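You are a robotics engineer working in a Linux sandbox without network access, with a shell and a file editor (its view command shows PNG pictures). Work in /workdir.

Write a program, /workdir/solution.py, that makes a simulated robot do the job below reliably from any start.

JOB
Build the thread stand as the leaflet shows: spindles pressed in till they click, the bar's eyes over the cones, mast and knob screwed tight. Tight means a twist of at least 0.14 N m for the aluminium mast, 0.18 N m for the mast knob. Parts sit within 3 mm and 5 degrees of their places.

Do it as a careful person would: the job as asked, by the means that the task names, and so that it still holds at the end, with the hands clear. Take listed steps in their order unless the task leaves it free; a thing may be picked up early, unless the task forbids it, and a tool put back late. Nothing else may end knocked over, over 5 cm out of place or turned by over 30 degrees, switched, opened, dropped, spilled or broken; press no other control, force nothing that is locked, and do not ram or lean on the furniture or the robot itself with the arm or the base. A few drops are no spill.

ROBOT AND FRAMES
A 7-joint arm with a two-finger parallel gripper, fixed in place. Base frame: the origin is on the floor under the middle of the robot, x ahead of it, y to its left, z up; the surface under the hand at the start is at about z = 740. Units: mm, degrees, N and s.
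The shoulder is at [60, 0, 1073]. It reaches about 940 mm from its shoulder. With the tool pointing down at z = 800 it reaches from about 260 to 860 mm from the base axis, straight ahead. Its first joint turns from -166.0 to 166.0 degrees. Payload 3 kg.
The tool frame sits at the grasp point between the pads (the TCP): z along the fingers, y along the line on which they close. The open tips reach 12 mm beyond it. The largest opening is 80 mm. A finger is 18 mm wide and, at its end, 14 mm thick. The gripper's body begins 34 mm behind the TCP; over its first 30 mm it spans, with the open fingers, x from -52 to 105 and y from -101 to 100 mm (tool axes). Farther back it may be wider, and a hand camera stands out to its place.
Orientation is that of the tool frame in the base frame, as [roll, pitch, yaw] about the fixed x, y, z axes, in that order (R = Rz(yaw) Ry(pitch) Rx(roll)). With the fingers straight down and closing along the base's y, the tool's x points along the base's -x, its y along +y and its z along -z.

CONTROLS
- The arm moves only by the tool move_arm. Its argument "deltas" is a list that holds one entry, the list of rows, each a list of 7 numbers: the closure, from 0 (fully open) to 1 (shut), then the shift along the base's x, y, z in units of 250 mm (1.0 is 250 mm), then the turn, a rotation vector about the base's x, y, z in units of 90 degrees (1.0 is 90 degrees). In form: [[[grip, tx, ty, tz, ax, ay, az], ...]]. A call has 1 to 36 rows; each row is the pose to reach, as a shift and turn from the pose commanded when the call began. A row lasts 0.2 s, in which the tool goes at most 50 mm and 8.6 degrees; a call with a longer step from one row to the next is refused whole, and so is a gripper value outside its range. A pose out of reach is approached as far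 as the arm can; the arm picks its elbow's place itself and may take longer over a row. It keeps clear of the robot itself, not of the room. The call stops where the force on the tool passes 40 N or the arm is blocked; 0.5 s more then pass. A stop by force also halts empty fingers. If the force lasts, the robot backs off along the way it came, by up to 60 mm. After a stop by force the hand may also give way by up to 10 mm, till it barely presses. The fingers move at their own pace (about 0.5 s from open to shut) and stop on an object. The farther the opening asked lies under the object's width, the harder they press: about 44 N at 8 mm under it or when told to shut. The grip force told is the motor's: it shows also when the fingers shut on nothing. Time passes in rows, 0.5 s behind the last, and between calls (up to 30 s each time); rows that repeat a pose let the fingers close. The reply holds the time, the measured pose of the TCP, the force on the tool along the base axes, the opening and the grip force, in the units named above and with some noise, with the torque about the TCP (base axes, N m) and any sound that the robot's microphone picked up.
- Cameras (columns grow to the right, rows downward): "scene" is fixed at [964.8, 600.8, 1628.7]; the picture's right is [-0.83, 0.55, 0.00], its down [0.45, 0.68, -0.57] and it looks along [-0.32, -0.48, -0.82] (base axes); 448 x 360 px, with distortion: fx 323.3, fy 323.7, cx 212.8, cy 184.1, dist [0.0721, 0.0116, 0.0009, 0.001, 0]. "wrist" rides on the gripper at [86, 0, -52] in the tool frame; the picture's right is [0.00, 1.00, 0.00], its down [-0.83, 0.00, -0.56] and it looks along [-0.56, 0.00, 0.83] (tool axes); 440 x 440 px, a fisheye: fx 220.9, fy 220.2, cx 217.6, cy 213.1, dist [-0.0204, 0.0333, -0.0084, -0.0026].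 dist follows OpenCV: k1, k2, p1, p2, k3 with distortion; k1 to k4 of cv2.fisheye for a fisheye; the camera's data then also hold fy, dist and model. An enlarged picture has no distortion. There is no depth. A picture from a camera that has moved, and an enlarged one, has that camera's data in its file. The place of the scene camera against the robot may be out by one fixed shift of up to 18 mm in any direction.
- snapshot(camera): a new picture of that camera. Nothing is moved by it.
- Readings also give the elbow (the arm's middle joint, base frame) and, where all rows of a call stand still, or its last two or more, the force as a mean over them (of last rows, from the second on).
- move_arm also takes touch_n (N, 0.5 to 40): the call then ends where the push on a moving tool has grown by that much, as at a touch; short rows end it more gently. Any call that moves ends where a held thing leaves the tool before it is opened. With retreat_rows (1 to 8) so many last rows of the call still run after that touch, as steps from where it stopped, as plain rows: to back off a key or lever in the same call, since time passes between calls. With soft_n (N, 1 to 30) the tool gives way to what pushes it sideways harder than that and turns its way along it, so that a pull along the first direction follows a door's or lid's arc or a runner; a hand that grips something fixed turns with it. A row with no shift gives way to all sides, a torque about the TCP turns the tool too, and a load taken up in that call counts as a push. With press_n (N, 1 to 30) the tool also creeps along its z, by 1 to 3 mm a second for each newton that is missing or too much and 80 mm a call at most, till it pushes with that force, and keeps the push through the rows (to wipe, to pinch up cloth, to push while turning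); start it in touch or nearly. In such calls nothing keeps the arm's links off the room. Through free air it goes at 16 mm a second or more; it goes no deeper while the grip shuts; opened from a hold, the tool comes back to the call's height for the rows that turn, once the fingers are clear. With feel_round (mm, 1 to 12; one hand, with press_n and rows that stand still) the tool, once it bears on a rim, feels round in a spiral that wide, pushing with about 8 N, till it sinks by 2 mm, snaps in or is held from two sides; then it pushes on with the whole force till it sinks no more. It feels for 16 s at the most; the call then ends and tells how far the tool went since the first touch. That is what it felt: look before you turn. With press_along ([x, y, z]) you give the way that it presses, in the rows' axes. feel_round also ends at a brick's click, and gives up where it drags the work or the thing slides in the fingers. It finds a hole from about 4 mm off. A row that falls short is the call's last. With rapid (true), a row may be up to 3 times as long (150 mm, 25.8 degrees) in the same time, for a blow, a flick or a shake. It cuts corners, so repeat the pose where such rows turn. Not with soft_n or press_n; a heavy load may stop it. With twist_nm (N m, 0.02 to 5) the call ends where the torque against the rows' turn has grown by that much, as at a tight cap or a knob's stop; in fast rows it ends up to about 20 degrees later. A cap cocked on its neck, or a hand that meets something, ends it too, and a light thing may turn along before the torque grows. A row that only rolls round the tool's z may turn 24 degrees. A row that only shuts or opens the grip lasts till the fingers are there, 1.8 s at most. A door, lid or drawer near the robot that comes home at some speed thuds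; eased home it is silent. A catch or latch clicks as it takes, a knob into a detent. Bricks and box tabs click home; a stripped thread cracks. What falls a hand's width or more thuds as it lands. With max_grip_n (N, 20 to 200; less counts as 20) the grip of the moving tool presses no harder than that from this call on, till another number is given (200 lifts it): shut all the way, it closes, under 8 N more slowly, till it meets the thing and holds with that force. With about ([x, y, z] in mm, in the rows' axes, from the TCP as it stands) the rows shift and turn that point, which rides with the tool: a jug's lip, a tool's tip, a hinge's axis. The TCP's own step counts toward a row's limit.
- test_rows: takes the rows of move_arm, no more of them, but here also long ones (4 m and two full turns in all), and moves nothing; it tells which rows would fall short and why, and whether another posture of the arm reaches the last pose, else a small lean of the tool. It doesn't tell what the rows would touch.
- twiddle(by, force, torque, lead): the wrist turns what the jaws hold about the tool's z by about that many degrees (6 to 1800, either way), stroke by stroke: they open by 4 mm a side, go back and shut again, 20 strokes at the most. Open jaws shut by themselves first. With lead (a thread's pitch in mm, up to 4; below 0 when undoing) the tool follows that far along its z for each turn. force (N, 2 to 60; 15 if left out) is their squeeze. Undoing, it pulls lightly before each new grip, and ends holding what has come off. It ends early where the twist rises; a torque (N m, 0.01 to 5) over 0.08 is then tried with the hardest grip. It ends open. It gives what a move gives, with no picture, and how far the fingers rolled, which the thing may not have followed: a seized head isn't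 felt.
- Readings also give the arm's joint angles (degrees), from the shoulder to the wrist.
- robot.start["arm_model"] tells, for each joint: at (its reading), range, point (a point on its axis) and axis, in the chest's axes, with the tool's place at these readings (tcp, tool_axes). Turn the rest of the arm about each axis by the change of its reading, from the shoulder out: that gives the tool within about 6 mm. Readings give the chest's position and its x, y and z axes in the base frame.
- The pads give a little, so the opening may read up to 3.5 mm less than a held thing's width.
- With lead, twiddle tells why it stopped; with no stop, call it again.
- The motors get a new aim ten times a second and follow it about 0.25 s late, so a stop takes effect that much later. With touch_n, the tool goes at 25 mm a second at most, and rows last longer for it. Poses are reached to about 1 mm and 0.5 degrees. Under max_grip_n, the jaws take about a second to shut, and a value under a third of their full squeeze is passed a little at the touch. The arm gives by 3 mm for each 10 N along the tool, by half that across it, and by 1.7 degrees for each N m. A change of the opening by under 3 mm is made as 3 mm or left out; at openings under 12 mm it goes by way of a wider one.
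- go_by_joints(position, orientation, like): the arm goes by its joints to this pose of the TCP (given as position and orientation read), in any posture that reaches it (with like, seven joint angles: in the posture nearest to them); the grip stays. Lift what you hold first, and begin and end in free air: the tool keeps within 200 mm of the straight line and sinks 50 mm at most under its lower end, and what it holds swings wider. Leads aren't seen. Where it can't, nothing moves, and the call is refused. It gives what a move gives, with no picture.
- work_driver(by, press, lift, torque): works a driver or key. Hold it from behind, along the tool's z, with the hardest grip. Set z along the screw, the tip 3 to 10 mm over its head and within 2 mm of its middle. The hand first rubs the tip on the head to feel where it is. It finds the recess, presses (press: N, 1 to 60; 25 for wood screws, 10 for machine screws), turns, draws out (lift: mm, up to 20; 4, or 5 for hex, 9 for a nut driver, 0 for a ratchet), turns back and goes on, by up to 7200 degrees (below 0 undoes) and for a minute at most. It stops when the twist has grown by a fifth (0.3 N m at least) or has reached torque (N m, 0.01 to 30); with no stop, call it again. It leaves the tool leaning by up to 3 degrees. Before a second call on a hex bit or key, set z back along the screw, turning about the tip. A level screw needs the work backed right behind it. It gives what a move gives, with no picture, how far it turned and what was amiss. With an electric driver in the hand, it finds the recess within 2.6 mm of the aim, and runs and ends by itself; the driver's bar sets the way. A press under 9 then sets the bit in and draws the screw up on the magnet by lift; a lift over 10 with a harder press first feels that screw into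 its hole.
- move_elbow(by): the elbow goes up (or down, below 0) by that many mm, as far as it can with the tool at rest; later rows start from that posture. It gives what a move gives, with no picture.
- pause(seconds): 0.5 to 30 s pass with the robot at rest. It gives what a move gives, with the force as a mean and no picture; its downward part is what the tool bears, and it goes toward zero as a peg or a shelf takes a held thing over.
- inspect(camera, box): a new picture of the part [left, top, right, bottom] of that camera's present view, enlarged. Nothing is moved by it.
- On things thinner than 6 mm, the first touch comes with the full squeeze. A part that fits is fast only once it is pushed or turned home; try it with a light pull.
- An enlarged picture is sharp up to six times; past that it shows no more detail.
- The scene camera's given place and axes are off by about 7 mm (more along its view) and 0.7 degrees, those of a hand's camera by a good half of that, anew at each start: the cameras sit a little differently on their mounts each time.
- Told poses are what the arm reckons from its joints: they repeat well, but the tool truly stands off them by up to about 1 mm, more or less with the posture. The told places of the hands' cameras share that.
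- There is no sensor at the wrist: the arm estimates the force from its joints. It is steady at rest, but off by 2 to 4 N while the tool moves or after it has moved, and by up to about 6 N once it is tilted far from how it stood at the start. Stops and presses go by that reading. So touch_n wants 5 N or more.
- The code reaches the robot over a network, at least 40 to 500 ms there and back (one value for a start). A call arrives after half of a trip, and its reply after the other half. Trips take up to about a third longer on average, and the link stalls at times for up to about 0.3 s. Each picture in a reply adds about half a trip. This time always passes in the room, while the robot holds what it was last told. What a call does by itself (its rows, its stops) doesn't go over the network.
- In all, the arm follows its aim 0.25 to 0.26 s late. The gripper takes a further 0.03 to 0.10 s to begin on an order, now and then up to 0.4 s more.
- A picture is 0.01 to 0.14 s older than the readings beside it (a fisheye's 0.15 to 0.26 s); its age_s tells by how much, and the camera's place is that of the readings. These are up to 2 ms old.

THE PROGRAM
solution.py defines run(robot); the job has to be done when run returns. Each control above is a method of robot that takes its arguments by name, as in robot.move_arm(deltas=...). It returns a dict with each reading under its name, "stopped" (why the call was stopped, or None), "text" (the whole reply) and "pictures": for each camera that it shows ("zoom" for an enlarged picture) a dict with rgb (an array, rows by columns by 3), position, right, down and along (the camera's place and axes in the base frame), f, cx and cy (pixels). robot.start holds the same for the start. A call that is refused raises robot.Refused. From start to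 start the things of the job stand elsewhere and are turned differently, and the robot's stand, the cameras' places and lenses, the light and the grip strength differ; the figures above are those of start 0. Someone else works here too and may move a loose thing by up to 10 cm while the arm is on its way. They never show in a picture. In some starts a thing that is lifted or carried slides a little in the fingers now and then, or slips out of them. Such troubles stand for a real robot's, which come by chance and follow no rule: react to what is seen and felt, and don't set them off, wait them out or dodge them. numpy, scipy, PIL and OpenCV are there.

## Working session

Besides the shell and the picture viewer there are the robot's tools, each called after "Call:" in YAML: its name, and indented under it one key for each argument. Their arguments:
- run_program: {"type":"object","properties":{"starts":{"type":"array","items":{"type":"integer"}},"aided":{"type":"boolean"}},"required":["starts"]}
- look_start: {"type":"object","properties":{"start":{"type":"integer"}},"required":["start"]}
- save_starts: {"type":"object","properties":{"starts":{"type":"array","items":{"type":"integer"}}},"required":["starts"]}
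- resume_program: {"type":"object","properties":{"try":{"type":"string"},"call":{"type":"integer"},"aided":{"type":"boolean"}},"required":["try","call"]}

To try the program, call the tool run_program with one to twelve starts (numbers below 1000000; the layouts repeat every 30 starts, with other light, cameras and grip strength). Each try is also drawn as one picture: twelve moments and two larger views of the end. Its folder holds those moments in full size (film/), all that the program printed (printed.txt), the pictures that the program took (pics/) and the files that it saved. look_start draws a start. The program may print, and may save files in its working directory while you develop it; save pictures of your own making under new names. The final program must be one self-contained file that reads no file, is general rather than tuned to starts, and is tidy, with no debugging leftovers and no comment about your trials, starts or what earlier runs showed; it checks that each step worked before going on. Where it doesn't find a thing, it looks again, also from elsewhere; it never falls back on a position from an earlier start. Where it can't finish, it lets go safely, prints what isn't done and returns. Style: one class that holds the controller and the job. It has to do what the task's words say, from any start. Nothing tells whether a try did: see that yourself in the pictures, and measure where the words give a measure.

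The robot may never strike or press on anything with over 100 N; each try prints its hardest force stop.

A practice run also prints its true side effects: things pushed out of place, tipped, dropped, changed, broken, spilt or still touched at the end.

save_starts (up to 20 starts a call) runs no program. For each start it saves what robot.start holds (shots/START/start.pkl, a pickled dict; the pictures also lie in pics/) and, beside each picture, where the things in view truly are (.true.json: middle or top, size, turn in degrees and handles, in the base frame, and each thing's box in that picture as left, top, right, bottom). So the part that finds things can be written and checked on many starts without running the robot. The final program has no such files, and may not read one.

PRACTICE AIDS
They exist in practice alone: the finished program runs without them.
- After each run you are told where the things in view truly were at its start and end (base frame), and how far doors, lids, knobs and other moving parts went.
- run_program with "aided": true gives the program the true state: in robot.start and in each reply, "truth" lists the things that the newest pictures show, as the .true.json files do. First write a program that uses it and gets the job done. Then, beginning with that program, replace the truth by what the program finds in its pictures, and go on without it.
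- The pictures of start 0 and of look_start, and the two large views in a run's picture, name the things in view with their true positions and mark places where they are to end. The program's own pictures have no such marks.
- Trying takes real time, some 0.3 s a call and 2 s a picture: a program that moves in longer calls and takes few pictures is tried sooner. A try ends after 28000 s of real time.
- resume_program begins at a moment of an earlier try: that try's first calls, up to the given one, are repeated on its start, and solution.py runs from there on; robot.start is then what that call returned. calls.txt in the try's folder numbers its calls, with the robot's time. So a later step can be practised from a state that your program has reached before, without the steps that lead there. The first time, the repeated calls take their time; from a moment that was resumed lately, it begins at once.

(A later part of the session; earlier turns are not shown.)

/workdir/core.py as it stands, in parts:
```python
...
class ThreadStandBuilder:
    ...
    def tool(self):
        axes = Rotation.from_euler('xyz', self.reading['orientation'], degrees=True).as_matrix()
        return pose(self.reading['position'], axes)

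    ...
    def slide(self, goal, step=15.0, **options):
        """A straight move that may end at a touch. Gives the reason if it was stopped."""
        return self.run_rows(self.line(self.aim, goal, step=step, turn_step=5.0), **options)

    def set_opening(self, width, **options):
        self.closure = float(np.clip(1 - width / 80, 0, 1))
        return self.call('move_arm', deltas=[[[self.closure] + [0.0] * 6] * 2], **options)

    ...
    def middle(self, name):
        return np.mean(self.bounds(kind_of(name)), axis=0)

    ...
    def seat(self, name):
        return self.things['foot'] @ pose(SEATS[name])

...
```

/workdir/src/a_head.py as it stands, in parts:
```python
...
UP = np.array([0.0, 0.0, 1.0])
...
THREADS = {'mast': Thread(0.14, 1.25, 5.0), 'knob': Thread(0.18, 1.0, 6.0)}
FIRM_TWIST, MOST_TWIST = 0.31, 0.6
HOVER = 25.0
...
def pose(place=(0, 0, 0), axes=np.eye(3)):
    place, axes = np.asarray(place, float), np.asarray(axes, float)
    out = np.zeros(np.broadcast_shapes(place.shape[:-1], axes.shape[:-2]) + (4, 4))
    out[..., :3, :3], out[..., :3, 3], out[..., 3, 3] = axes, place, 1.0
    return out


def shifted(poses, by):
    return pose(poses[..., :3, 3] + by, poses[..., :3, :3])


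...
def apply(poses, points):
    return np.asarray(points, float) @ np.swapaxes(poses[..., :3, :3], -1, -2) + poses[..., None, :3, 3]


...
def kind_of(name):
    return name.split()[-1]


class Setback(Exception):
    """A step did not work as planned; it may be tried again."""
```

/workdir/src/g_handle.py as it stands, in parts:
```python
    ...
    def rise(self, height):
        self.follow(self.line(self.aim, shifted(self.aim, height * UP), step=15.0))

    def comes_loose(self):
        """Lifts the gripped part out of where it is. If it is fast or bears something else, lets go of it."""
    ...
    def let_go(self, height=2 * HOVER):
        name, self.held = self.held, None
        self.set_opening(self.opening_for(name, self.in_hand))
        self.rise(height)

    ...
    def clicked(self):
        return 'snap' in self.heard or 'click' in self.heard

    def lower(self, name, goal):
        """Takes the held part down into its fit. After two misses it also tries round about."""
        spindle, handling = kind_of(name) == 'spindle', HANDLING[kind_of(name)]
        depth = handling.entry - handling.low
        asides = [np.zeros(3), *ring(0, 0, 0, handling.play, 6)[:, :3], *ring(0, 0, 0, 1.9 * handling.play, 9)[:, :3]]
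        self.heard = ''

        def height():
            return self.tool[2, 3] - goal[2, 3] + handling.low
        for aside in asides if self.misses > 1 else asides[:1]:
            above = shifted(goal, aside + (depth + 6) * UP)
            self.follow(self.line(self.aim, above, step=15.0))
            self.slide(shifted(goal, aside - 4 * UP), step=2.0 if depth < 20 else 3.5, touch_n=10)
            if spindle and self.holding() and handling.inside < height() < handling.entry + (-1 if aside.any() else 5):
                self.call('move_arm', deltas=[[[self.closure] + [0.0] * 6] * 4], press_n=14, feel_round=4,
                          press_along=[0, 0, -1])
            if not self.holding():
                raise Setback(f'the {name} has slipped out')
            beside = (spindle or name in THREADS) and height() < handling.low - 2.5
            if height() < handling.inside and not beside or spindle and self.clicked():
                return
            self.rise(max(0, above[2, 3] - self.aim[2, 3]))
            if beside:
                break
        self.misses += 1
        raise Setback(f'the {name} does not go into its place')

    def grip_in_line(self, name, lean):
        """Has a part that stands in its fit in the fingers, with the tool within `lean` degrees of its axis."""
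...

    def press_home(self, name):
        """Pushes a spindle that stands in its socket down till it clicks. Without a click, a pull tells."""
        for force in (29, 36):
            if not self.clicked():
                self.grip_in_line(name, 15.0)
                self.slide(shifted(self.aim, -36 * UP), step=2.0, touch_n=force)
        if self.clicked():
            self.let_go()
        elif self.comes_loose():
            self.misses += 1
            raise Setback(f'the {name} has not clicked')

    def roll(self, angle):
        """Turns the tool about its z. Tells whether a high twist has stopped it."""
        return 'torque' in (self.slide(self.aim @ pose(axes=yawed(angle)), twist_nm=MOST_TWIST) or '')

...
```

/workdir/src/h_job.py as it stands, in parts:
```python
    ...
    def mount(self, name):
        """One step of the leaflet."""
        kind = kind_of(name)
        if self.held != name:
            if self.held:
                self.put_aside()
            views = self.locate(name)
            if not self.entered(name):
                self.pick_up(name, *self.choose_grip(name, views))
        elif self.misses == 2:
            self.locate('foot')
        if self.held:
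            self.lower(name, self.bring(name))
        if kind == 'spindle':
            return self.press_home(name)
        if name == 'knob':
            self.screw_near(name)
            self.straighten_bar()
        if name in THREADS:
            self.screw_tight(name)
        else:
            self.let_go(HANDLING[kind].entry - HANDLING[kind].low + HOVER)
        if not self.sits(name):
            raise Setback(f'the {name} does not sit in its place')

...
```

Call:
resume_program:
  try: "033_start44"
  call: 69
  aided: true

```text
start 44: the program ran to its end; ended at 198 s after 7 calls; force stops 0; side effects: cone spindle1 is still touched; picture: runs/039_start44/film.png
truly, at the start (base frame, mm): oblong iron foot middle [570.0, 549.0, 757.0], turned 169.0 degrees; cone holder middle [672.0, 141.0, 756.0], turned -23.0 degrees; red thread cone middle [578.0, 256.0, 792.0], turned -25.0 degrees; cone holder middle [668.0, 395.0, 764.0], turned -104.0 degrees; blue thread cone middle [695.0, 260.0, 800.0], turned 55.0 degrees; thread guide bar middle [379.0, 685.0, 760.0], turned 138.0 degrees; wooden spindle middle [352.0, 588.0, 800.0], turned 138.0 degrees; wooden spindle middle [308.0, 629.0, 800.0], turned 138.0 degrees; aluminium mast middle [254.0, 677.0, 844.0], turned 138.0 degrees; mast knob middle [182.0, 666.0, 748.0], turned -80.0 degrees; thread stand leaflet middle [342.0, 264.0, 873.0], turned 131.0 degrees
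truly, at the end (base frame, mm): oblong iron foot middle [570.0, 550.0, 757.0], turned 169.0 degrees; cone holder middle [672.0, 141.0, 756.0], turned -23.0 degrees; red thread cone middle [578.0, 256.0, 792.0], turned -25.0 degrees; cone holder middle [668.0, 395.0, 764.0], turned -104.0 degrees; blue thread cone middle [695.0, 260.0, 800.0], turned 55.0 degrees; thread guide bar middle [379.0, 685.0, 760.0], turned 138.0 degrees; wooden spindle middle [626.0, 538.0, 809.0], turned 120.0 degrees; wooden spindle middle [514.0, 562.0, 809.0], turned 118.0 degrees; aluminium mast middle [254.0, 677.0, 844.0], turned 138.0 degrees; mast knob middle [182.0, 666.0, 748.0], turned -80.0 degrees; mast board middle [331.0, 669.0, 754.0], turned 138.0 degrees; cone board middle [689.0, 322.0, 744.0], turned 135.0 degrees; thread stand leaflet middle [342.0, 264.0, 873.0], turned 131.0 degrees
MODE tips 1.0
  #1 move_arm  p[513.3, 562.8, 842.4] d[0.1 0.1 0.2] F[-0.86, 0.08, 3.25] T[-0.1, -0.11, -0.07] w12.0 g31.0 q[ 55  47  -4  83   4  51 -99]
  #2 move_arm  p[513.2, 562.8, 842.3] d[-0.   0.1  0. ] F[-0.83, 0.12, 2.91] T[-0.08, -0.12, -0.07] w25.0 g0.1 q[ 55  47  -4  83   4  51 -99]
  #3 move_arm  p[512.9, 562.4, 887.0] d[-0.3 -0.3 -0.2] F[0.6, -0.8, -0.3] T[-0.09, 0.15, -0.17] w25.0 g0.1 q[ 54  42  -4  83   3  55 -99]
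  #4 move_arm  p[512.9, 562.4, 886.9] d[-0.2 -0.2 -0.3] F[0.52, -0.75, -0.25] T[-0.09, 0.14, -0.17] w0.0 g24.5 q[ 54  42  -4  83   3  55 -99]
  #5 move_arm  p[512.6, 562.6, 876.5] d[-0.6 -0.1  0.3] F[-0.6, -0.2, 2.2] T[-0.18, -0.04, -0.07] w0.0 g24.0 q[ 54  43  -4  83   3  54 -99]
  #6 move_arm {'touch_n': 29} p[514.0, 563.8, 874.0] d[0.9 1.1 8.7] F[-1.2, -1.4, 14.8] T[-0.23, -0.02, 0.07] w0.0 g24.5 q[ 54  44  -4  83   3  53 -99] heard: snap
  #7 move_arm {'touch_n': 29} p[514.6, 564.3, 874.1] d[ 1.5  1.6 17.8] F[-5.1, -3.8, 30.3] T[-0.3, 0.07, 0.02] w0.0 g24.1 q[  56   44   -6   83    5   53 -100]
```

```bash
cd /workdir; for d in runs/03[23]_start*; do echo $d; grep -E "twist_nm|last_turn|twiddle" $d/full.txt | sed -E 's/.*(#[0-9]+) (move_arm|twiddle) (\{[^}]*\})? ?p\[([^]]*)\].*T\[([^]]*)\].* (w[0-9.]+ g[0-9.]+) q\[[^]]*\](.*)/\1 \2 T \5 \6 \7/' | cut -c1-150; done | head -230; grep -il crack runs/*/full.txt
```

```text
runs/032_start35
#127 twiddle T -0.04, -0.12, -0.18 w37.1 g0.1  fingers rolled: 1150.0 strokes: 7
#128 twiddle T 0.08, -0.09, -0.19 w35.8 g0.1  fingers rolled: 276.0 strokes: 4 stopped: the twist at the wrist rose to the torque asked for
#129 move_arm T 0.05, -0.13, -0.17 w35.8 g0.0 
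#131 move_arm T 0.14, -0.14, 0.29 w23.0 g34.5 
#134 move_arm T 0.06, -0.41, 0.06 w23.4 g33.9 
#137 move_arm T 0.01, -0.16, -0.08 w23.7 g33.7 
#140 move_arm T -0.18, -0.32, -0.06 w23.4 g33.8 
#143 move_arm T -0.04, -0.35, -0.15 w23.0 g34.4 
#146 move_arm T -0.22, -0.41, 0.29 w23.0 g33.7 
[381s cpu 34] RESULT last_turn mast 0.16062200573363267 {'foot': 167.0, 'bar': 135.0, 'mast': -83.0, 'knob': -66.0}
#148 twiddle T 0.09, -0.12, -0.17 w36.2 g0.1  fingers rolled: 1.0 strokes: 2 stopped: the twist at the wrist rose to the torque asked for
#149 move_arm T 0.08, -0.12, -0.17 w36.2 g0.1 
#151 move_arm T 0.04, -0.08, 0.1 w23.4 g34.6 
#154 move_arm T -0.04, -0.08, -0.04 w23.7 g33.9 
#157 move_arm T 0.02, -0.16, -0.15 w23.4 g33.7 
#160 move_arm T -0.1, -0.02, -0.16 w23.0 g33.8 
#163 move_arm T 0.05, -0.21, 0.22 w23.0 g34.0 
[413s cpu 35] RESULT last_turn mast 0.20003404935510977 {'foot': 167.0, 'bar': 135.0, 'mast': -83.0, 'knob': -66.0}
runs/032_start40
#122 twiddle T -0.07, 0.12, -0.17 w38.0 g0.0  fingers rolled: 1130.0 strokes: 7
#123 twiddle T 0.12, 0.03, -0.02 w37.0 g0.1  fingers rolled: 287.0 strokes: 4 stopped: the twist at the wrist rose to the torque asked for
#124 move_arm T 0.14, 0.02, -0.02 w37.0 g0.0 
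#126 move_arm T 0.11, 0.04, 0.25 w23.0 g31.2 
#129 move_arm T 0.04, -0.15, 0.25 w23.2 g30.7 
#132 move_arm T 0.05, -0.13, 0.11 w23.5 g30.8 
#135 move_arm T 0.08, -0.01, 0.11 w23.5 g31.3 
#138 move_arm T 0.06, 0.02, -0.01 w23.2 g30.8 
#141 move_arm T 0.04, 0.1, 0.15 w23.0 g30.8 
#144 move_arm T 0.21, -0.02, 0.17 w23.2 g31.2 
#147 move_arm T 0.21, -0.06, 0.09 w23.5 g31.2 
#150 move_arm T 0.02, -0.06, 0.07 w23.5 g30.5 
#153 move_arm T 0.18, 0.0, -0.01 w23.2 g30.6 
#156 move_arm T 0.14, -0.27, 0.27 w23.0 g31.2 
[376s cpu 35] RESULT last_turn mast 0.12009777939157185 {'foot': 15.0, 'bar': 96.0, 'mast': 68.0, 'knob': -145.0}
#158 twiddle T 0.13, 0.07, -0.08 w36.0 g0.0  fingers rolled: 0.0 strokes: 2 stopped: the twist at the wrist rose to the torque asked for
#159 move_arm T -0.06, -0.28, -0.13 w36.0 g0.1 
#161 move_arm T 0.05, -0.23, 0.31 w23.5 g31.7 
#164 move_arm T 0.11, -0.04, 0.2 w23.5 g30.8 
#167 move_arm T 0.07, -0.11, 0.11 w23.5 g30.6 
#170 move_arm T 0.1, -0.19, 0.0 w23.2 g31.1 
#173 move_arm T 0.12, -0.04, 0.41 w23.0 g31.0 
[410s cpu 35] RESULT last_turn mast 0.12005303663774546 {'foot': 15.0, 'bar': 96.0, 'mast': 68.0, 'knob': -145.0}
#175 twiddle T 0.0, -0.05, -0.18 w36.2 g0.2  fingers rolled: 0.0 strokes: 2 stopped: the twist at the wrist rose to the torque asked for
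#176 move_arm T 0.13, -0.22, -0.13 w36.2 g0.1 
#178 move_arm T 0.18, -0.05, 0.22 w23.2 g30.9 
#181 move_arm T 0.07, -0.07, 0.17 w23.5 g31.3 
#184 move_arm T 0.01, -0.08, 0.17 w23.5 g31.0 
#187 move_arm T 0.1, -0.07, -0.02 w23.5 g31.0 
#190 move_arm T 0.14, -0.11, 0.09 w23.0 g31.2 
#193 move_arm T 0.21, 0.05, 0.35 w23.2 g30.8 
[447s cpu 35] RESULT last_turn mast 0.1200247645589874 {'foot': 15.0, 'bar': 96.0, 'mast': 68.0, 'knob': -145.0}
#195 twiddle T 0.21, -0.07, -0.05 w36.5 g0.1  fingers rolled: 1.0 strokes: 2 stopped: the twist at the wrist rose to the torque asked for
#196 move_arm T -0.12, -0.14, -0.17 w36.5 g0.0 
#198 move_arm T 0.18, -0.16, 0.3 w23.2 g30.5 
#201 move_arm T 0.22, -0.21, 0.12 w23.5 g31.2 
#204 move_arm T -0.06, -0.06, 0.0 w23.5 g31.2 
#207 move_arm T 0.1, -0.13, -0.17 w23.2 g31.2 
#210 move_arm T 0.07, -0.15, 0.12 w23.0 g30.9 
#213 move_arm T 0.04, 0.03, 0.23 w23.2 g31.0 
[484s cpu 35] RESULT last_turn mast 0.2199968789371009 {'foot': 15.0, 'bar': 96.0, 'mast': 68.0, 'knob': -145.0}
runs/032_start45
#112 twiddle T -0.19, 0.01, 0.08 w37.6 g0.1  fingers rolled: 1210.0 strokes: 7
#113 twiddle T -0.23, 0.07, 0.03 w37.3 g0.1  fingers rolled: 214.0 strokes: 4 stopped: the twist at the wrist rose to the torque asked for
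#114 move_arm T -0.23, 0.09, 0.04 w37.3 g0.1 
#116 move_arm T -0.4, -0.04, 0.41 w22.8 g36.0 
#119 move_arm T -0.31, -0.01, 0.3 w23.4 g36.4 
#122 move_arm T -0.42, 0.02, 0.17 w23.8 g35.9 
#125 move_arm T -0.31, -0.19, 0.14 w23.4 g36.1 
#128 move_arm T -0.27, -0.02, 0.1 w23.1 g36.0 
#131 move_arm T -0.21, 0.05, 0.46 w22.8 g36.1 
[363s cpu 31] RESULT last_turn mast 0.12179007521234439 {'foot': 134.0, 'bar': 118.0, 'mast': 91.0, 'knob': -173.0}
#133 twiddle T -0.37, 0.0, 0.02 w36.3 g0.0  fingers rolled: 2.0 strokes: 2 stopped: the twist at the wrist rose to the torque asked for
#134 move_arm T -0.37, -0.01, 0.02 w36.3 g0.0 
#136 move_arm T -0.22, -0.02, 0.27 w23.4 g36.0 
#139 move_arm T -0.17, 0.08, 0.22 w23.8 g35.9 
#142 move_arm T -0.22, 0.03, 0.03 w23.4 g36.2 
#145 move_arm T -0.34, -0.14, 0.06 w23.1 g35.9 
#148 move_arm T -0.1, -0.06, 0.38 w23.1 g35.6 
#151 move_arm T -0.23, -0.16, 0.14 w23.4 g35.3 
#154 move_arm T -0.44, 0.13, 0.25 w23.8 g36.0 
#157 move_arm T -0.36, -0.09, 0.04 w23.4 g35.6 
#160 move_arm T -0.56, -0.01, -0.06 w23.1 g35.9 
#163 move_arm T -0.26, 0.11, 0.35 w23.1 g36.2 
[415s cpu 31] RESULT last_turn mast 0.051527726083203954 {'foot': 134.0, 'bar': 118.0, 'mast': 91.0, 'knob': -173.0}
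#165 twiddle T -0.18, 0.13, 0.04 w37.3 g0.1  fingers rolled: 235.0 strokes: 3 stopped: the twist at the wrist rose to the torque asked for
#166 move_arm T -0.23, -0.15, 0.11 w37.3 g0.0 
#168 move_arm T -0.14, 0.09, -0.01 w22.8 g36.0 
#171 move_arm T -0.15, 0.12, 0.32 w23.1 g36.1 
#174 move_arm T -0.13, -0.16, 0.17 w23.4 g35.7 
#177 move_arm T -0.24, 0.19, 0.2 w23.8 g36.2 
#180 move_arm T -0.25, -0.09, 0.08 w23.4 g36.0 
#183 move_arm T -0.3, 0.06, -0.03 w22.8 g36.5 
#186 move_arm T -0.48, 0.11, 0.32 w23.1 g36.3 
[472s cpu 31] RESULT last_turn mast 0.15011919118612307 {'foot': 134.0, 'bar': 118.0, 'mast': 91.0, 'knob': -173.0}
#188 twiddle T -0.16, 0.12, 0.09 w37.3 g0.1  fingers rolled: 166.0 strokes: 5 stopped: the twist at the wrist rose to the torque asked for
#189 move_arm T -0.17, 0.11, 0.09 w37.3 g0.0 
#191 move_arm T -0.15, -0.06, 0.41 w23.4 g36.1 
#194 move_arm T -0.31, 0.03, 0.15 w23.8 g35.8 
#197 move_arm T -0.17, 0.0, 0.18 w23.4 g35.3 
#200 move_arm T -0.38, -0.13, 0.01 w23.1 g36.1 
#203 move_arm T -0.37, -0.09, 0.42 w23.1 g36.3 
[531s cpu 32] RESULT last_turn mast 0.07005224927934446 {'foot': 134.0, 'bar': 118.0, 'mast': 91.0, 'knob': -173.0}
#205 twiddle T -0.05, -0.11, -0.01 w37.3 g0.2  fingers rolled: 52.0 strokes: 2 stopped: the twist at the wrist rose to the torque asked for
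#206 move_arm T -0.03, -0.1, -0.03 w37.3 g0.0 
#208 move_arm T -0.21, -0.15, 0.26 w23.4 g36.2 
#211 move_arm T -0.09, 0.17, 0.13 w23.8 g35.5 
#214 move_arm T -0.03, 0.15, 0.04 w23.4 g36.1 
#217 move_arm T -0.32, 0.02, 0.07 w23.1 g35.7 
#220 move_arm T -0.04, 0.13, 0.47 w23.1 g36.6 
[567s cpu 32] RESULT last_turn mast 0.05829973024419998 {'foot': 134.0, 'bar': 118.0, 'mast': 91.0, 'knob': -173.0}
#234 twiddle T -0.34, 0.07, 0.03 w37.3 g0.1  fingers rolled: 1.0 strokes: 2 stopped: the twist at the wrist rose to the torque asked for
#235 move_arm T -0.35, 0.07, 0.03 w37.3 g0.1 
#237 move_arm T -0.11, 0.05, -0.16 w23.4 g36.1  stopped in row 2: the torque grew by the amount asked; the commanded pose is now the measured one
#240 move_arm T -0.11, -0.07, 0.0 w23.8 g36.0  stopped in row 3: the torque grew by the amount asked; the commanded pose is now the measured one
#243 move_arm T -0.16, -0.13, 0.08 w24.1 g36.0  stopped in row 3: the torque grew by the amount asked; the commanded pose is now the measured one
#246 move_arm T -0.24, 0.0, 0.47 w24.1 g36.5 
#249 move_arm T -0.28, 0.03, 0.45 w23.8 g36.0 
[620s cpu 33] RESULT last_turn mast 0.400075263198845 {'foot': 134.0, 'bar': 118.0, 'mast': 91.0, 'knob': -173.0}
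runs/032_start49
#144 twiddle T 0.22, 0.04, -0.02 w37.8 g0.1  fingers rolled: 980.0 strokes: 6
#145 twiddle T 0.07, -0.06, -0.03 w37.2 g0.0  fingers rolled: 460.0 strokes: 5 stopped: the twist at the wrist rose to the torque asked for
#146 move_arm T 0.06, -0.06, -0.01 w37.2 g0.1 
#148 move_arm T 0.36, -0.16, 0.27 w23.2 g37.9 
#151 move_arm T 0.09, -0.06, -0.09 w23.2 g38.0  stopped in row 3: the torque grew by the amount asked; the commanded pose is now the measured one
#154 move_arm T -0.06, 0.01, -0.06 w23.5 g38.0  stopped in row 3: the torque grew by the amount asked; the commanded pose is now the measured one
#157 move_arm T 0.19, -0.03, -0.14 w23.8 g37.8  stopped in row 3: the torque grew by the amount asked; the commanded pose is now the measured one
#160 move_arm T 0.16, -0.01, -0.07 w23.8 g38.5  stopped in row 3: the torque grew by the amount asked; the commanded pose is now the measured one
#163 move_arm T -0.05, -0.02, -0.01 w23.8 g38.3  stopped in row 3: the torque grew by the amount asked; the commanded pose is now the measured one
#166 move_arm T 0.02, 0.21, -0.09 w24.1 g37.7  stopped in row 3: the torque grew by the amount asked; the commanded pose is now the measured one
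#169 move_arm T 0.09, 0.21, 0.46 w23.8 g37.9 
#172 move_arm T -0.01, 0.09, 0.25 w23.5 g37.9 
[505s cpu 37] RESULT last_turn mast 0.37 {'foot': 176.0, 'bar': 129.0, 'mast': 11.0, 'knob': -89.0}
runs/033_start31
#122 twiddle T 0.02, -0.01, 0.11 w37.1 g0.0  stops so far: 1, the hardest at 43 N fingers rolled: 1030.0 strokes: 7
#123 twiddle T 0.26, 0.08, -0.05 w36.0 g0.1  stops so far: 1, the hardest at 43 N fingers rolled: 389.0 strokes: 5 stopped: the twist at the wrist ros
#124 move_arm T 0.26, 0.08, -0.05 w36.0 g0.1  stops so far: 1, the hardest at 43 N
#126 move_arm T 0.4, -0.06, 0.26 w23.1 g23.2  stops so far: 1, the hardest at 43 N
#129 move_arm T 0.18, 0.01, 0.24 w23.4 g23.2  stops so far: 1, the hardest at 43 N
#132 move_arm T 0.1, 0.21, 0.29 w23.8 g23.2  stops so far: 1, the hardest at 43 N
#135 move_arm T 0.34, 0.06, 0.24 w23.4 g22.9  stops so far: 1, the hardest at 43 N
#138 move_arm T 0.19, 0.1, -0.19 w23.4 g23.2  stops so far: 1, the hardest at 43 N
#141 move_arm T 0.28, 0.11, 0.12 w23.1 g22.9  stops so far: 1, the hardest at 43 N
#144 move_arm T 0.25, 0.21, 0.09 w23.4 g22.9  stops so far: 1, the hardest at 43 N
#147 move_arm T 0.18, 0.08, 0.09 w23.8 g22.7  stops so far: 1, the hardest at 43 N
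#150 move_arm T 0.37, 0.31, 0.03 w23.4 g23.3  stops so far: 1, the hardest at 43 N
#153 move_arm T -0.02, 0.19, 0.03 w23.4 g22.8  stops so far: 1, the hardest at 43 N
#156 move_arm T 0.43, 0.07, 0.22 w23.1 g23.3  stops so far: 1, the hardest at 43 N stopped in row 3: the torque grew by the amount asked; the commande
[427s cpu 34] last_turn mast 0.3602137209628887
#404 twiddle T 0.25, 0.04, -0.13 w45.1 g0.0  stops so far: 1, the hardest at 43 N fingers rolled: 599.0 strokes: 5
#405 twiddle T 0.34, 0.11, -0.17 w45.1 g0.1  stops so far: 1, the hardest at 43 N fingers rolled: 599.0 strokes: 5
#406 twiddle T 0.37, 0.24, -0.1 w44.8 g0.1  stops so far: 1, the hardest at 43 N fingers rolled: 599.0 strokes: 5
#420 twiddle T 0.47, 0.14, -0.02 w44.4 g0.1  stops so far: 1, the hardest at 43 N fingers rolled: 353.0 strokes: 5 stopped: the twist at the wrist ros
#421 move_arm T 0.48, 0.14, -0.02 w44.4 g0.0  stops so far: 1, the hardest at 43 N
#423 move_arm T 0.34, 0.05, 0.03 w28.7 g23.2  stops so far: 1, the hardest at 43 N
#426 move_arm T 0.4, 0.2, -0.01 w28.7 g22.8  stops so far: 1, the hardest at 43 N stopped in row 3: the torque grew by the amount asked; the commanded
#429 move_arm T 0.23, 0.15, 0.29 w28.7 g22.6  stops so far: 1, the hardest at 43 N
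[1151s cpu 87] last_turn knob 0.37949990501252884
runs/033_start37
#84 twiddle T 0.22, -0.26, 0.14 w36.3 g0.0  fingers rolled: 1100.0 strokes: 7
#85 twiddle T 0.04, -0.36, 0.17 w36.3 g0.0  fingers rolled: 292.0 strokes: 4 stopped: the twist at the wrist rose to the torque asked for
#86 move_arm T 0.09, -0.19, 0.16 w36.3 g0.0 
#88 move_arm T 0.02, -0.12, 0.26 w23.9 g26.1 
#91 move_arm T 0.13, -0.19, 0.26 w23.8 g25.5 
#94 move_arm T 0.16, -0.14, 0.29 w23.2 g26.2 
#97 move_arm T 0.09, -0.1, 0.46 w23.5 g25.7 
#100 move_arm T 0.24, -0.14, 0.49 w23.9 g25.5 
[327s cpu 32] last_turn mast 0.3801399042939292
#263 twiddle T 0.19, -0.17, 0.01 w45.4 g0.0  fingers rolled: 636.0 strokes: 5
#264 twiddle T 0.07, -0.28, 0.1 w45.4 g0.0  fingers rolled: 636.0 strokes: 5
#265 twiddle T 0.15, -0.16, 0.02 w45.2 g0.1  fingers rolled: 636.0 strokes: 5
#279 twiddle T 0.17, -0.31, 0.17 w44.7 g0.0  fingers rolled: 250.0 strokes: 4 stopped: the twist at the wrist rose to the torque asked for
#280 move_arm T 0.18, -0.3, 0.17 w44.7 g0.2 
#282 move_arm T 0.21, -0.19, 0.51 w28.6 g26.3 
#285 move_arm T 0.11, -0.09, 0.51 w28.8 g26.1 
#288 move_arm T 0.17, -0.06, 0.43 w29.3 g26.0 
#291 move_arm T 0.21, -0.07, 0.41 w29.0 g25.8 
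#294 move_arm T 0.36, -0.04, 0.2 w28.7 g24.9 
#297 move_arm T 0.18, -0.11, 0.56 w28.6 g25.7 
[916s cpu 58] last_turn knob 0.41017530999306856
runs/033_start38
#138 twiddle T 0.0, 0.17, 0.02 w37.0 g0.1  fingers rolled: 1070.0 strokes: 7
#139 twiddle T -0.02, 0.21, -0.02 w36.1 g0.0  fingers rolled: 365.0 strokes: 5 stopped: the twist at the wrist rose to the torque asked for
#140 move_arm T -0.02, 0.2, -0.02 w36.1 g0.1 
#142 move_arm T 0.21, 0.07, 0.45 w23.2 g36.9 
#145 move_arm T 0.04, 0.18, 0.3 w23.5 g37.7 
#148 move_arm T 0.22, 0.19, 0.27 w23.5 g36.9 
#151 move_arm T 0.04, 0.09, 0.1 w23.2 g37.3 
#154 move_arm T -0.05, 0.04, 0.56 w23.0 g37.0 
#157 move_arm T 0.07, 0.19, 0.34 w23.2 g37.4 
#160 move_arm T 0.12, 0.14, 0.19 w23.5 g36.7 
#163 move_arm T 0.29, 0.19, 0.37 w23.5 g37.0 
#166 move_arm T 0.05, 0.1, 0.0 w23.2 g37.4 
#169 move_arm T 0.25, 0.18, 0.52 w23.0 g37.0 
[488s cpu 46] last_turn mast 0.3199201309534224
#338 twiddle T 0.27, 0.25, 0.24 w44.6 g0.1  fingers rolled: 636.0 strokes: 6
#339 twiddle T 0.15, 0.12, 0.15 w44.6 g0.1  fingers rolled: 636.0 strokes: 5
#340 twiddle T -0.19, 0.28, 0.12 w44.6 g0.1  fingers rolled: 636.0 strokes: 5
#353 twiddle T 0.2, 0.05, 0.01 w45.8 g0.1  fingers rolled: 263.0 strokes: 3 stopped: the twist at the wrist rose to the torque asked for
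#354 move_arm T 0.17, 0.0, 0.26 w45.8 g0.1 
#356 move_arm T 0.05, 0.04, 0.39 w28.3 g37.1 
#359 move_arm T 0.12, 0.05, 0.34 w28.3 g37.3 
#362 move_arm T 0.08, 0.02, 0.57 w28.3 g36.8 
#365 move_arm T 0.21, -0.05, 0.23 w28.5 g37.2  stopped in row 3: the torque grew by the amount asked; the commanded pose is now the measured one
[1070s cpu 73] last_turn knob 0.48999999999999994
runs/033_start42
#86 twiddle T -0.09, 0.1, 0.01 w37.6 g0.1  fingers rolled: 1050.0 strokes: 7
#87 twiddle T -0.12, 0.09, 0.03 w37.0 g0.1  fingers rolled: 389.0 strokes: 5 stopped: the twist at the wrist rose to the torque asked for
#88 move_arm T -0.12, 0.1, 0.02 w37.0 g0.0 
#90 move_arm T -0.25, -0.11, 0.31 w23.2 g35.0 
#93 move_arm T -0.03, 0.0, 0.28 w23.5 g34.8 
#96 move_arm T -0.08, 0.12, 0.02 w23.5 g35.4 
#99 move_arm T -0.26, 0.03, 0.16 w23.3 g35.0 
#102 move_arm T -0.19, -0.1, 0.19 w22.9 g34.9 
#105 move_arm T -0.05, -0.06, 0.27 w23.2 g35.4 
[308s cpu 29] last_turn mast 0.3500121241841138
#278 twiddle T -0.24, -0.04, 0.03 w45.0 g0.1  fingers rolled: 636.0 strokes: 5
#279 twiddle T -0.1, 0.04, -0.03 w44.5 g0.1  fingers rolled: 636.0 strokes: 5
#280 twiddle T -0.25, 0.02, -0.03 w44.7 g0.0  fingers rolled: 636.0 strokes: 5
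#294 twiddle T -0.13, 0.15, 0.01 w45.6 g0.1  fingers rolled: 252.0 strokes: 4 stopped: the twist at the wrist rose to the torque asked for
#295 move_arm T -0.13, 0.12, 0.02 w45.6 g0.0 
#297 move_arm T -0.01, 0.06, 0.28 w28.4 g35.3 
#300 move_arm T 0.02, 0.32, -0.1 w28.4 g35.1  stopped in row 3: the torque grew by the amount asked; the commanded pose is now the measured one
#303 move_arm T 0.08, 0.16, -0.1 w28.5 g34.5  stopped in row 3: the torque grew by the amount asked; the commanded pose is now the measured one
[841s cpu 58] last_turn knob 0.6
runs/033_start44
#92 twiddle T -0.21, -0.07, -0.07 w38.0 g0.0  stops so far: 1, the hardest at 76 N fingers rolled: 1020.0 strokes: 7
#93 twiddle T -0.13, 0.05, 0.03 w38.2 g0.0  stops so far: 1, the hardest at 76 N fingers rolled: 405.0 strokes: 5 stopped: the twist at the wrist rose
#94 move_arm T -0.14, 0.05, 0.04 w38.2 g0.0  stops so far: 1, the hardest at 76 N
#96 move_arm T -0.14, 0.03, 0.24 w23.1 g31.1  stops so far: 1, the hardest at 76 N
```

```bash
cd /workdir && cat tmp/ed.py && cd tmp && python3 - <<'EOF'
from ed import *
import re
p='/workdir/src/g_handle.py'
s=open(p).read()
a=s.index("    def press_home(self, name):"); b=s.index("    def roll(self, angle):")
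s=s[:a]+'''    def push_down(self):
        """Pushes down in short steps till a click, a firm force or a slip, and eases off again."""
        lowest = self.tool[2, 3] - 5
        for _ in range(10):
            if not self.clicked() and self.tool[2, 3] > lowest and self.reading['force'][2] < 30:
                self.slide(shifted(self.aim, -3 * UP), step=1.5, touch_n=20)
        self.slide(self.tool)

    def press_home(self, name):
        """Presses a spindle that stands in its socket in till it clicks; if it slips in the grip, with the fingertips.

        Without a click, a pull tells whether it is fast.
        """
        if not self.clicked():
            self.grip_in_line(name, 15.0)
            self.push_down()
        self.let_go()
        if self.clicked():
            return
        self.set_opening(0)
        top = apply(self.seat(name), [2 * self.middle(name)])[0]
        self.slide(pose(top - 12 * self.aim[:3, 2], self.aim[:3, :3]), step=2.0, touch_n=8)
        self.push_down()
        self.rise(HOVER)
        if not self.clicked():
            self.grip_in_line(name, 15.0)
            if self.comes_loose():
                self.misses += 1
                raise Setback(f'the {name} has not clicked')

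'''+s[b:]
s=s.replace("        self.heard = ''\n\n        def height():","\n        def height():")
open(p,'w').write(s)
p='/workdir/src/h_job.py'
s=open(p).read()
s=s.replace("""        kind = kind_of(name)
        if self.held != name:""","""        kind, self.heard = kind_of(name), ''
        if self.held != name:""")
open(p,'w').write(s)
p='/workdir/src/a_head.py'
s=open(p).read()
s=s.replace("FIRM_TWIST, MOST_TWIST = 0.31, 0.6","FIRM_TWIST, MOST_TWIST = 0.31, 0.5")
open(p,'w').write(s)
EOF
cd /workdir; grep -n "heard" src/*.py; grep -v "^  #" runs/033_start31/full.txt | cut -c1-220 | sed -n 30,140p
```

```text
def sub(f, a, b):
    f='/workdir/'+f
    s=open(f).read(); assert s.count(a)==1,(f,a,s.count(a)); open(f,'w').write(s.replace(a,b))
def method(f, name, text):
    """replace (or with text='' delete) a method"""
    import re
    f='/workdir/'+f
    s=open(f).read()
    m=re.search(r'(    @\w+\n)?    def %s\(.*?(?=\n\n    (?:@|def |# ---)|\n*\Z)'%name, s, re.S)
    assert m,(f,name)
    text=text.strip('\n')
    s=s[:m.start()]+text+s[m.end():] if text else s[:m.start()]+s[m.end()+2:]
    open(f,'w').write(s)
src/b_motion.py:9:        self.heard = ''
src/b_motion.py:42:        self.heard += ' '.join(line for line in reply['text'].splitlines() if line.startswith('heard'))
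src/g_handle.py:145:        return 'snap' in self.heard or 'click' in self.heard
src/h_job.py:38:        kind, self.heard = kind_of(name), ''
[69s cpu 20] make_ready first holder
[69s cpu 20] make_ready second holder
[69s cpu 20] make_ready red cone
[69s cpu 21] make_ready blue cone
[69s cpu 21] make_ready bar
[69s cpu 21] make_ready knob
[69s cpu 22] MOUNT first spindle
[78s cpu 23] refine first spindle True [0.69] at [388.13 553.98 799.75] tilt 0.0 yaw 129.7 err [ 0.13 -0.02 -0.25] true yaw 130.0
[82s cpu 23] refine first spindle True [0.68, 0.6] at [388.26 554.28 800.  ] tilt 0.0 yaw 129.7 err [ 0.26  0.28 -0.  ] true yaw 130.0
[82s cpu 23] take first spindle point [ 0. -0. 85.] tilt 0.0 tool [388.26 554.28 832.5 ] lean (array([ 0.,  0., -0.]), np.float64(-5.261800836388316))
[89s cpu 24] refine first spindle True [0.68, 0.59, 0.61] at [388.22 554.15 799.89] tilt 0.0 yaw 129.7 err [ 0.22  0.15 -0.11] true yaw 130.0
[102s cpu 24] refine foot True [0.7] at [600.84 521.67 757.5 ] tilt 0.0 yaw -22.3 err [ 0.84 -0.33  0.5 ] true yaw -22.0
       seen 0.48 1 1 [0.01 0.11 0.2 ] [0.2 0.1 0. ]
[102s cpu 24] check_hold first spindle shift [0. 0. 0.] turn [0. 0. 0.] score 0.7 at [547.04 543.2  847.79] tilt 0.3 yaw -16.8 err [ 0.04 -0.8  -0.21] true yaw 118.0
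[102s cpu 24] lower first spindle [547.26 543.61 842.11] (array([ 0., -0.,  0.]), np.float64(-17.261552350424996)) foot at [600.84 521.67 757.5 ] tilt 0.0 yaw -22.3 err [ 0.84 -0.33  0.5 ] true yaw -22.0
Setback: the first spindle does not go into its place.
[131s cpu 24] MOUNT first spindle
[133s cpu 25] refine foot True [0.7] at [600.71 521.95 757.5 ] tilt 0.0 yaw -22.3 err [ 0.71 -0.05  0.5 ] true yaw -22.0
       seen 0.47 1 141 [ 0.07 -0.25 -2.9 ] [0.15 0.07 0.  ]
       seen 0.42 2 141 [ 0.06  0.01 -2.87] [0.22 0.07 0.  ]
[136s cpu 26] check_hold first spindle shift [ 0.06  0.01 -2.87] turn [0.22 0.07 0.  ] score 0.73 at [547.32 544.32 874.56] tilt 0.4 yaw -17.3 err [-0.68  0.32 -0.44] true yaw 118.0
[136s cpu 26] lower first spindle [547.08 543.94 839.24] (array([-0.19,  0.13,  0.  ]), np.float64(-17.293540851707704)) foot at [600.71 521.95 757.5 ] tilt 0.0 yaw -22.3 err [ 0.71 -0.05  0.5 ] true yaw -22.0
Setback: the first spindle does not go into its place.
[166s cpu 26] MOUNT first spindle
[168s cpu 26] refine foot True [0.7] at [600.42 521.71 757.5 ] tilt 0.0 yaw -22.2 err [ 0.42 -0.29  0.5 ] true yaw -22.0
[174s cpu 27] refine foot True [0.68, 0.64] at [600.38 521.47 757.5 ] tilt 0.0 yaw -22.1 err [ 0.38 -0.53  0.5 ] true yaw -22.0
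[179s cpu 27] refine foot True [0.67] at [601.02 520.35 757.5 ] tilt 0.0 yaw -22.2 err [ 1.02 -1.65  0.5 ] true yaw -22.0
       seen 0.43 1 141 [ 0.11 -0.29 -5.13] [ 0.21 -0.73 -0.  ]
       seen 0.10 2 141 [ 0.06 -0.21 -5.84] [ 0.23 -0.96 -0.  ]
[183s cpu 29] check_hold first spindle shift [0. 0. 0.] turn [-0. -0. -0.] score 0.54 at [546.27 543.39 872.16] tilt 0.3 yaw -107.6 err [ 0.27  0.39 -3.84] true yaw 28.0
[183s cpu 29] lower first spindle [547.31 542.22 839.24] (array([ 0.13,  0.19, -0.  ]), np.float64(-107.18615697648437)) foot at [601.02 520.35 757.5 ] tilt 0.0 yaw -22.2 err [ 1.02 -1.65  0.5 ] true yaw -22.0
[197s cpu 29] MOUNT second spindle
[199s cpu 29] refine second spindle True [0.64] at [350.56 602.76 797.2 ] tilt 0.0 yaw 129.8 err [ 0.56  2.76 -2.8 ] true yaw 130.0
[204s cpu 30] refine second spindle True [0.63, 0.6] at [350.56 600.02 800.13] tilt 0.0 yaw 129.8 err [0.56 0.02 0.13] true yaw 130.0
[204s cpu 30] take second spindle point [ 0. -0. 85.] tilt 0.0 tool [350.56 600.02 832.63] lean (array([-0., -0.,  0.]), np.float64(174.7619923509777))
[209s cpu 30] refine second spindle True [0.63, 0.6, 0.53] at [350.58 600.1  800.04] tilt 0.0 yaw 129.8 err [0.58 0.1  0.04] true yaw 130.0
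[226s cpu 31] refine foot True [0.62] at [599.38 521.19 757.5 ] tilt 0.0 yaw -22.2 err [-0.62 -0.81  0.5 ] true yaw -22.0
       seen 0.44 1 1 [0.02 0.39 0.05] [0.02 0.55 0.  ]
[226s cpu 31] check_hold second spindle shift [0. 0. 0.] turn [0. 0. 0.] score 0.61 at [655.05 498.59 847.54] tilt 0.3 yaw 152.8 err [ 0.05 -0.41 -0.46] true yaw 108.0
[226s cpu 31] lower second spindle [653.   499.29 842.36] (array([ 0., -0.,  0.]), np.float64(152.7685821974735)) foot at [599.38 521.19 757.5 ] tilt 0.0 yaw -22.2 err [-0.62 -0.81  0.5 ] true yaw -22.0
[240s cpu 31] MOUNT mast
[244s cpu 32] refine mast True [0.57] at [306.91 655.05 841.97] tilt 0.0 yaw 129.8 err [ 2.91 -0.95 -2.03] true yaw 130.0
[250s cpu 32] refine mast True [0.52, 0.44] at [304.57 655.04 844.09] tilt 0.0 yaw 129.8 err [ 0.57 -0.96  0.09] true yaw 130.0
[250s cpu 32] take mast point [  0.  -0. 168.] tilt 0.0 tool [304.57 655.04 916.09] lean (array([-0.,  0.,  0.]), np.float64(-90.2480821922941))
[257s cpu 33] refine mast True [0.52, 0.44, 0.39] at [304.65 655.07 844.14] tilt 0.0 yaw 129.8 err [ 0.65 -0.93  0.14] true yaw 130.0
[273s cpu 33] refine foot True [0.7] at [600.55 521.15 757.5 ] tilt 0.0 yaw -22.1 err [ 0.55 -0.85  0.5 ] true yaw -22.0
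       seen 0.33 1 1 [-0.04 -0.2  -0.49] [-0.2  -0.16  0.  ]
[273s cpu 34] check_hold mast shift [0. 0. 0.] turn [0. 0. 0.] score 0.41 at [599.54 520.68 896.14] tilt 0.0 yaw -117.0 err [-0.46 -1.32  0.14] true yaw 103.0
[273s cpu 34] lower mast [600.61 521.27 935.46] (array([ 0., -0.,  0.]), np.float64(-117.14541168195808)) foot at [600.55 521.15 757.5 ] tilt 0.0 yaw -22.1 err [ 0.55 -0.85  0.5 ] true yaw -22.0
[427s cpu 34] last_turn mast 0.3602137209628887
[432s cpu 34] refine mast True [0.41] at [600.14 520.9  858.97] tilt 0.0 yaw -22.1 err [ 0.14 -1.1   0.97] true yaw 104.0
[436s cpu 35] refine mast True [0.41, 0.49] at [600.36 521.36 858.26] tilt 0.0 yaw -22.1 err [ 0.36 -0.64  0.26] true yaw 104.0
[436s cpu 35] off_seat mast (np.float64(0.38171270481700476), np.float64(0.00011459347208369784), np.float64(0.0))
[436s cpu 35] MOUNT first holder
[440s cpu 35] refine first holder True [0.59] at [701.4  311.35 763.6 ] tilt 0.0 yaw 0.2 err [-0.6  -0.65 -0.4 ] true yaw 166.0
[445s cpu 36] refine first holder True [0.55, 0.62] at [701.83 311.28 763.71] tilt 0.0 yaw 0.2 err [-0.17 -0.72 -0.29] true yaw 166.0
[445s cpu 36] take first holder point [ 0. -0. 28.] tilt 0.0 tool [701.83 311.28 775.71] lean (array([-0.,  0.,  0.]), np.float64(-139.77971363153947))
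[451s cpu 36] refine first holder False [0.55, 0.62, 0.0] at [701.83 311.28 763.71] tilt 0.0 yaw 0.2 err [-38.17  54.28  -0.29] true yaw 160.0
Setback: the first holder has been moved.
[453s cpu 36] MOUNT first holder
[455s cpu 37] refine first holder False [0.0] at [701.83 311.28 763.71] tilt 0.0 yaw 0.2 err [-39.17  55.28  -0.29] true yaw 160.0
[473s cpu 40] search first holder 0.6 (array([741.44, 256.33, 763.93]), array([ 0.  , -0.01,  1.  ]))
[473s cpu 41] survey foot at [600.55 521.15 757.5 ] tilt 0.0 yaw -22.1 err [ 0.55 -0.85  0.5 ] true yaw -22.0
[473s cpu 41] survey leaflet [375.44 353.76 740.  ]
[473s cpu 41] survey first spindle at [546.82 543.02 808.5 ] tilt 0.0 yaw -22.1 err [ 0.82 -0.98 -0.5 ] true yaw 28.0
[473s cpu 41] survey second spindle at [654.27 499.29 808.5 ] tilt 0.0 yaw -22.1 err [ 0.27 -0.71 -0.5 ] true yaw 108.0
[473s cpu 41] survey mast at [600.55 521.15 858.  ] tilt 0.0 yaw -22.1 err [ 0.55 -0.85  0.  ] true yaw 104.0
[473s cpu 41] survey bar at [429.54 647.25 758.74] tilt 11.5 yaw 129.1 err [ 0.54  1.25 -1.26] true yaw 130.0
[473s cpu 41] survey second holder at [785.09 178.59 761.45] tilt 10.9 yaw 1.1 err [ 1.09  0.59 -0.55] true yaw -57.0
[473s cpu 41] survey red cone at [631.17 103.92 759.21] tilt 90.0 yaw -55.3 err [ 0.17 -1.08 -2.79] true yaw 110.0
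[473s cpu 41] survey blue cone at [584.86 240.92 786.35] tilt 1.3 yaw 0.3 err [ 0.86 -0.08 -5.65] true yaw -93.0
[473s cpu 41] survey knob at [285.53 528.71 749.54] tilt 7.7 yaw 0.5 err [0.53 0.71 1.54] true yaw -150.0
[473s cpu 41] survey rack at [378.78 635.94 754.  ] tilt 0.0 yaw 129.8
[473s cpu 41] survey tray at [731.42 275.42 744.  ] tilt 0.0 yaw 120.8 err [-0.58  0.42  0.  ] true yaw 121.0
[473s cpu 41] survey first holder at [741.44 256.33 763.93] tilt 0.7 yaw 0.0 err [ 0.44  0.33 -0.07] true yaw 160.0
[481s cpu 41] refine first holder True [0.74] at [741.51 256.03 763.79] tilt 0.0 yaw -0.0 err [ 0.51  0.03 -0.21] true yaw 160.0
[486s cpu 42] refine first holder True [0.74, 0.58] at [741.46 256.01 763.73] tilt 0.0 yaw -0.0 err [ 0.46  0.01 -0.27] true yaw 160.0
[486s cpu 42] take first holder point [ 0. -0. 28.] tilt 0.0 tool [741.46 256.01 775.73] lean (array([ 0., -0.,  0.]), np.float64(-70.00126297163824))
[493s cpu 42] refine first holder True [0.74, 0.58, 0.55] at [741.41 255.99 763.64] tilt 0.0 yaw -0.0 err [ 0.41 -0.01 -0.36] true yaw 160.0
[510s cpu 43] refine foot True [0.72] at [599.73 522.22 757.5 ] tilt 0.0 yaw -22.2 err [-0.27  0.22  0.5 ] true yaw -22.0
       seen 0.34 1 1 [ 0.09 -0.33  0.98] [-0.01 -0.03  0.  ]
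[510s cpu 43] check_hold first holder shift [0. 0. 0.] turn [0. 0. 0.] score 0.1 at [547.8  541.89 901.84] tilt 0.1 yaw 7.7 err [-1.2  -1.11 -0.16] true yaw -124.0
[510s cpu 43] lower first holder [546.21 544.15 834.76] (array([ 0., -0.,  0.]), np.float64(7.80747010139564)) foot at [599.73 522.22 757.5 ] tilt 0.0 yaw -22.2 err [-0.27  0.22  0.5 ] true yaw -22.0
Setback: the first holder does not go into its place.
[520s cpu 43] MOUNT first holder
[522s cpu 43] refine foot True [0.7] at [600.24 522.18 757.5 ] tilt 0.0 yaw -22.2 err [0.24 0.18 0.5 ] true yaw -22.0
       seen 0.25 1 141 [-0.04 -0.28  3.33] [ 0.1  -0.18 -0.  ]
       seen 0.19 2 141 [ 0.02 -0.07  3.37] [ 0.06 -0.2  -0.  ]
[525s cpu 44] check_hold first holder shift [ 0.02 -0.07  3.37] turn [ 0.06 -0.2  -0.  ] score 0.27 at [545.86 544.17 923.47] tilt 0.3 yaw 7.7 err [-1.14 -0.83 -3.53] true yaw -125.0
[525s cpu 44] lower first holder [546.7  544.06 838.13] (array([-0.03, -0.21,  0.  ]), np.float64(7.793569100909756)) foot at [600.24 522.18 757.5 ] tilt 0.0 yaw -22.2 err [0.24 0.18 0.5 ] true yaw -22.0
[544s cpu 45] refine first holder True [0.75] at [546.76 543.71 786.32] tilt 0.0 yaw -22.2 err [-0.24 -0.29  0.32] true yaw -124.0
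[549s cpu 45] refine first holder True [0.74, 0.74] at [546.78 544.   785.56] tilt 0.0 yaw -22.2 err [-0.22 -0.   -0.44] true yaw -124.0
[549s cpu 45] off_seat first holder (np.float64(0.5092734111580076), np.float64(0.00011459665254114654), np.float64(0.0))
[549s cpu 45] MOUNT second holder
[558s cpu 46] refine second holder True [0.76] at [783.87 179.04 762.54] tilt 13.6 yaw 1.5 err [-0.13  1.04  0.54] true yaw -57.0
[562s cpu 46] refine second holder True [0.74, 0.75] at [784.28 178.47 761.67] tilt 13.5 yaw 1.5 err [ 0.28  0.47 -0.33] true yaw -57.0
[562s cpu 46] take second holder point [ 0. -0. 28.] tilt 0.0 tool [785.74 176.08 773.34] lean (array([11.49,  7.02, -0.  ]), np.float64(120.81992659045076))
[572s cpu 47] refine second holder True [0.73, 0.75, 0.72] at [784.16 178.41 761.79] tilt 13.5 yaw 1.5 err [ 0.16  0.41 -0.21] true yaw -57.0
[586s cpu 47] refine foot True [0.65] at [600.02 520.96 757.5 ] tilt 0.0 yaw -22.2 err [ 0.02 -1.04  0.5 ] true yaw -22.0
       seen 0.43 1 1 [-0.06 -0.01 -0.56] [-0.03  0.26 -0.  ]
[586s cpu 47] check_hold second holder shift [0. 0. 0.] turn [0. 0. 0.] score 0.13 at [653.79 500.44 902.36] tilt 0.2 yaw -172.5 err [-0.21 -0.56 -0.64] true yaw 10.0
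[586s cpu 47] lower second holder [653.7  499.03 834.94] (array([ 0., -0.,  0.]), np.float64(-172.21950045315023)) foot at [600.02 520.96 757.5 ] tilt 0.0 yaw -22.2 err [ 0.02 -1.04  0.5 ] true yaw -22.0
[604s cpu 48] refine second holder True [0.75] at [653.23 498.72 786.02] tilt 0.0 yaw -22.2 err [ 0.23 -1.28  0.02] true yaw 10.0
[608s cpu 48] refine second holder True [0.74, 0.75] at [653.36 499.25 785.21] tilt 0.0 yaw -22.2 err [ 0.36 -0.75 -0.79] true yaw 10.0
[608s cpu 48] off_seat second holder (np.float64(0.8921924202772923), np.float64(0.00011459665254114654), np.float64(0.0))
[608s cpu 48] MOUNT red cone
[613s cpu 49] refine red cone True [0.67] at [630.99 105.28 761.86] tilt 92.2 yaw -49.4 err [-0.01  0.28 -0.14] true yaw 110.0
[618s cpu 50] refine red cone True [0.63, 0.74] at [630.69 105.94 761.02] tilt 94.4 yaw -51.2 err [-0.31  0.94 -0.98] true yaw 110.0
[618s cpu 51] take red cone point [-0. -0. 86.] tilt 48.0 tool [604.67  85.   758.45] lean (array([ 29.14, -36.12,   0.  ]), np.float64(38.79013180766463))
[638s cpu 51] refine red cone True [0.63, 0.68, 0.64] at [630.92 105.74 761.39] tilt 94.2 yaw -51.3 err [-0.08  0.74 -0.61] true yaw 110.0
[647s cpu 55] put_down red cone [575.  25. 740.]
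```

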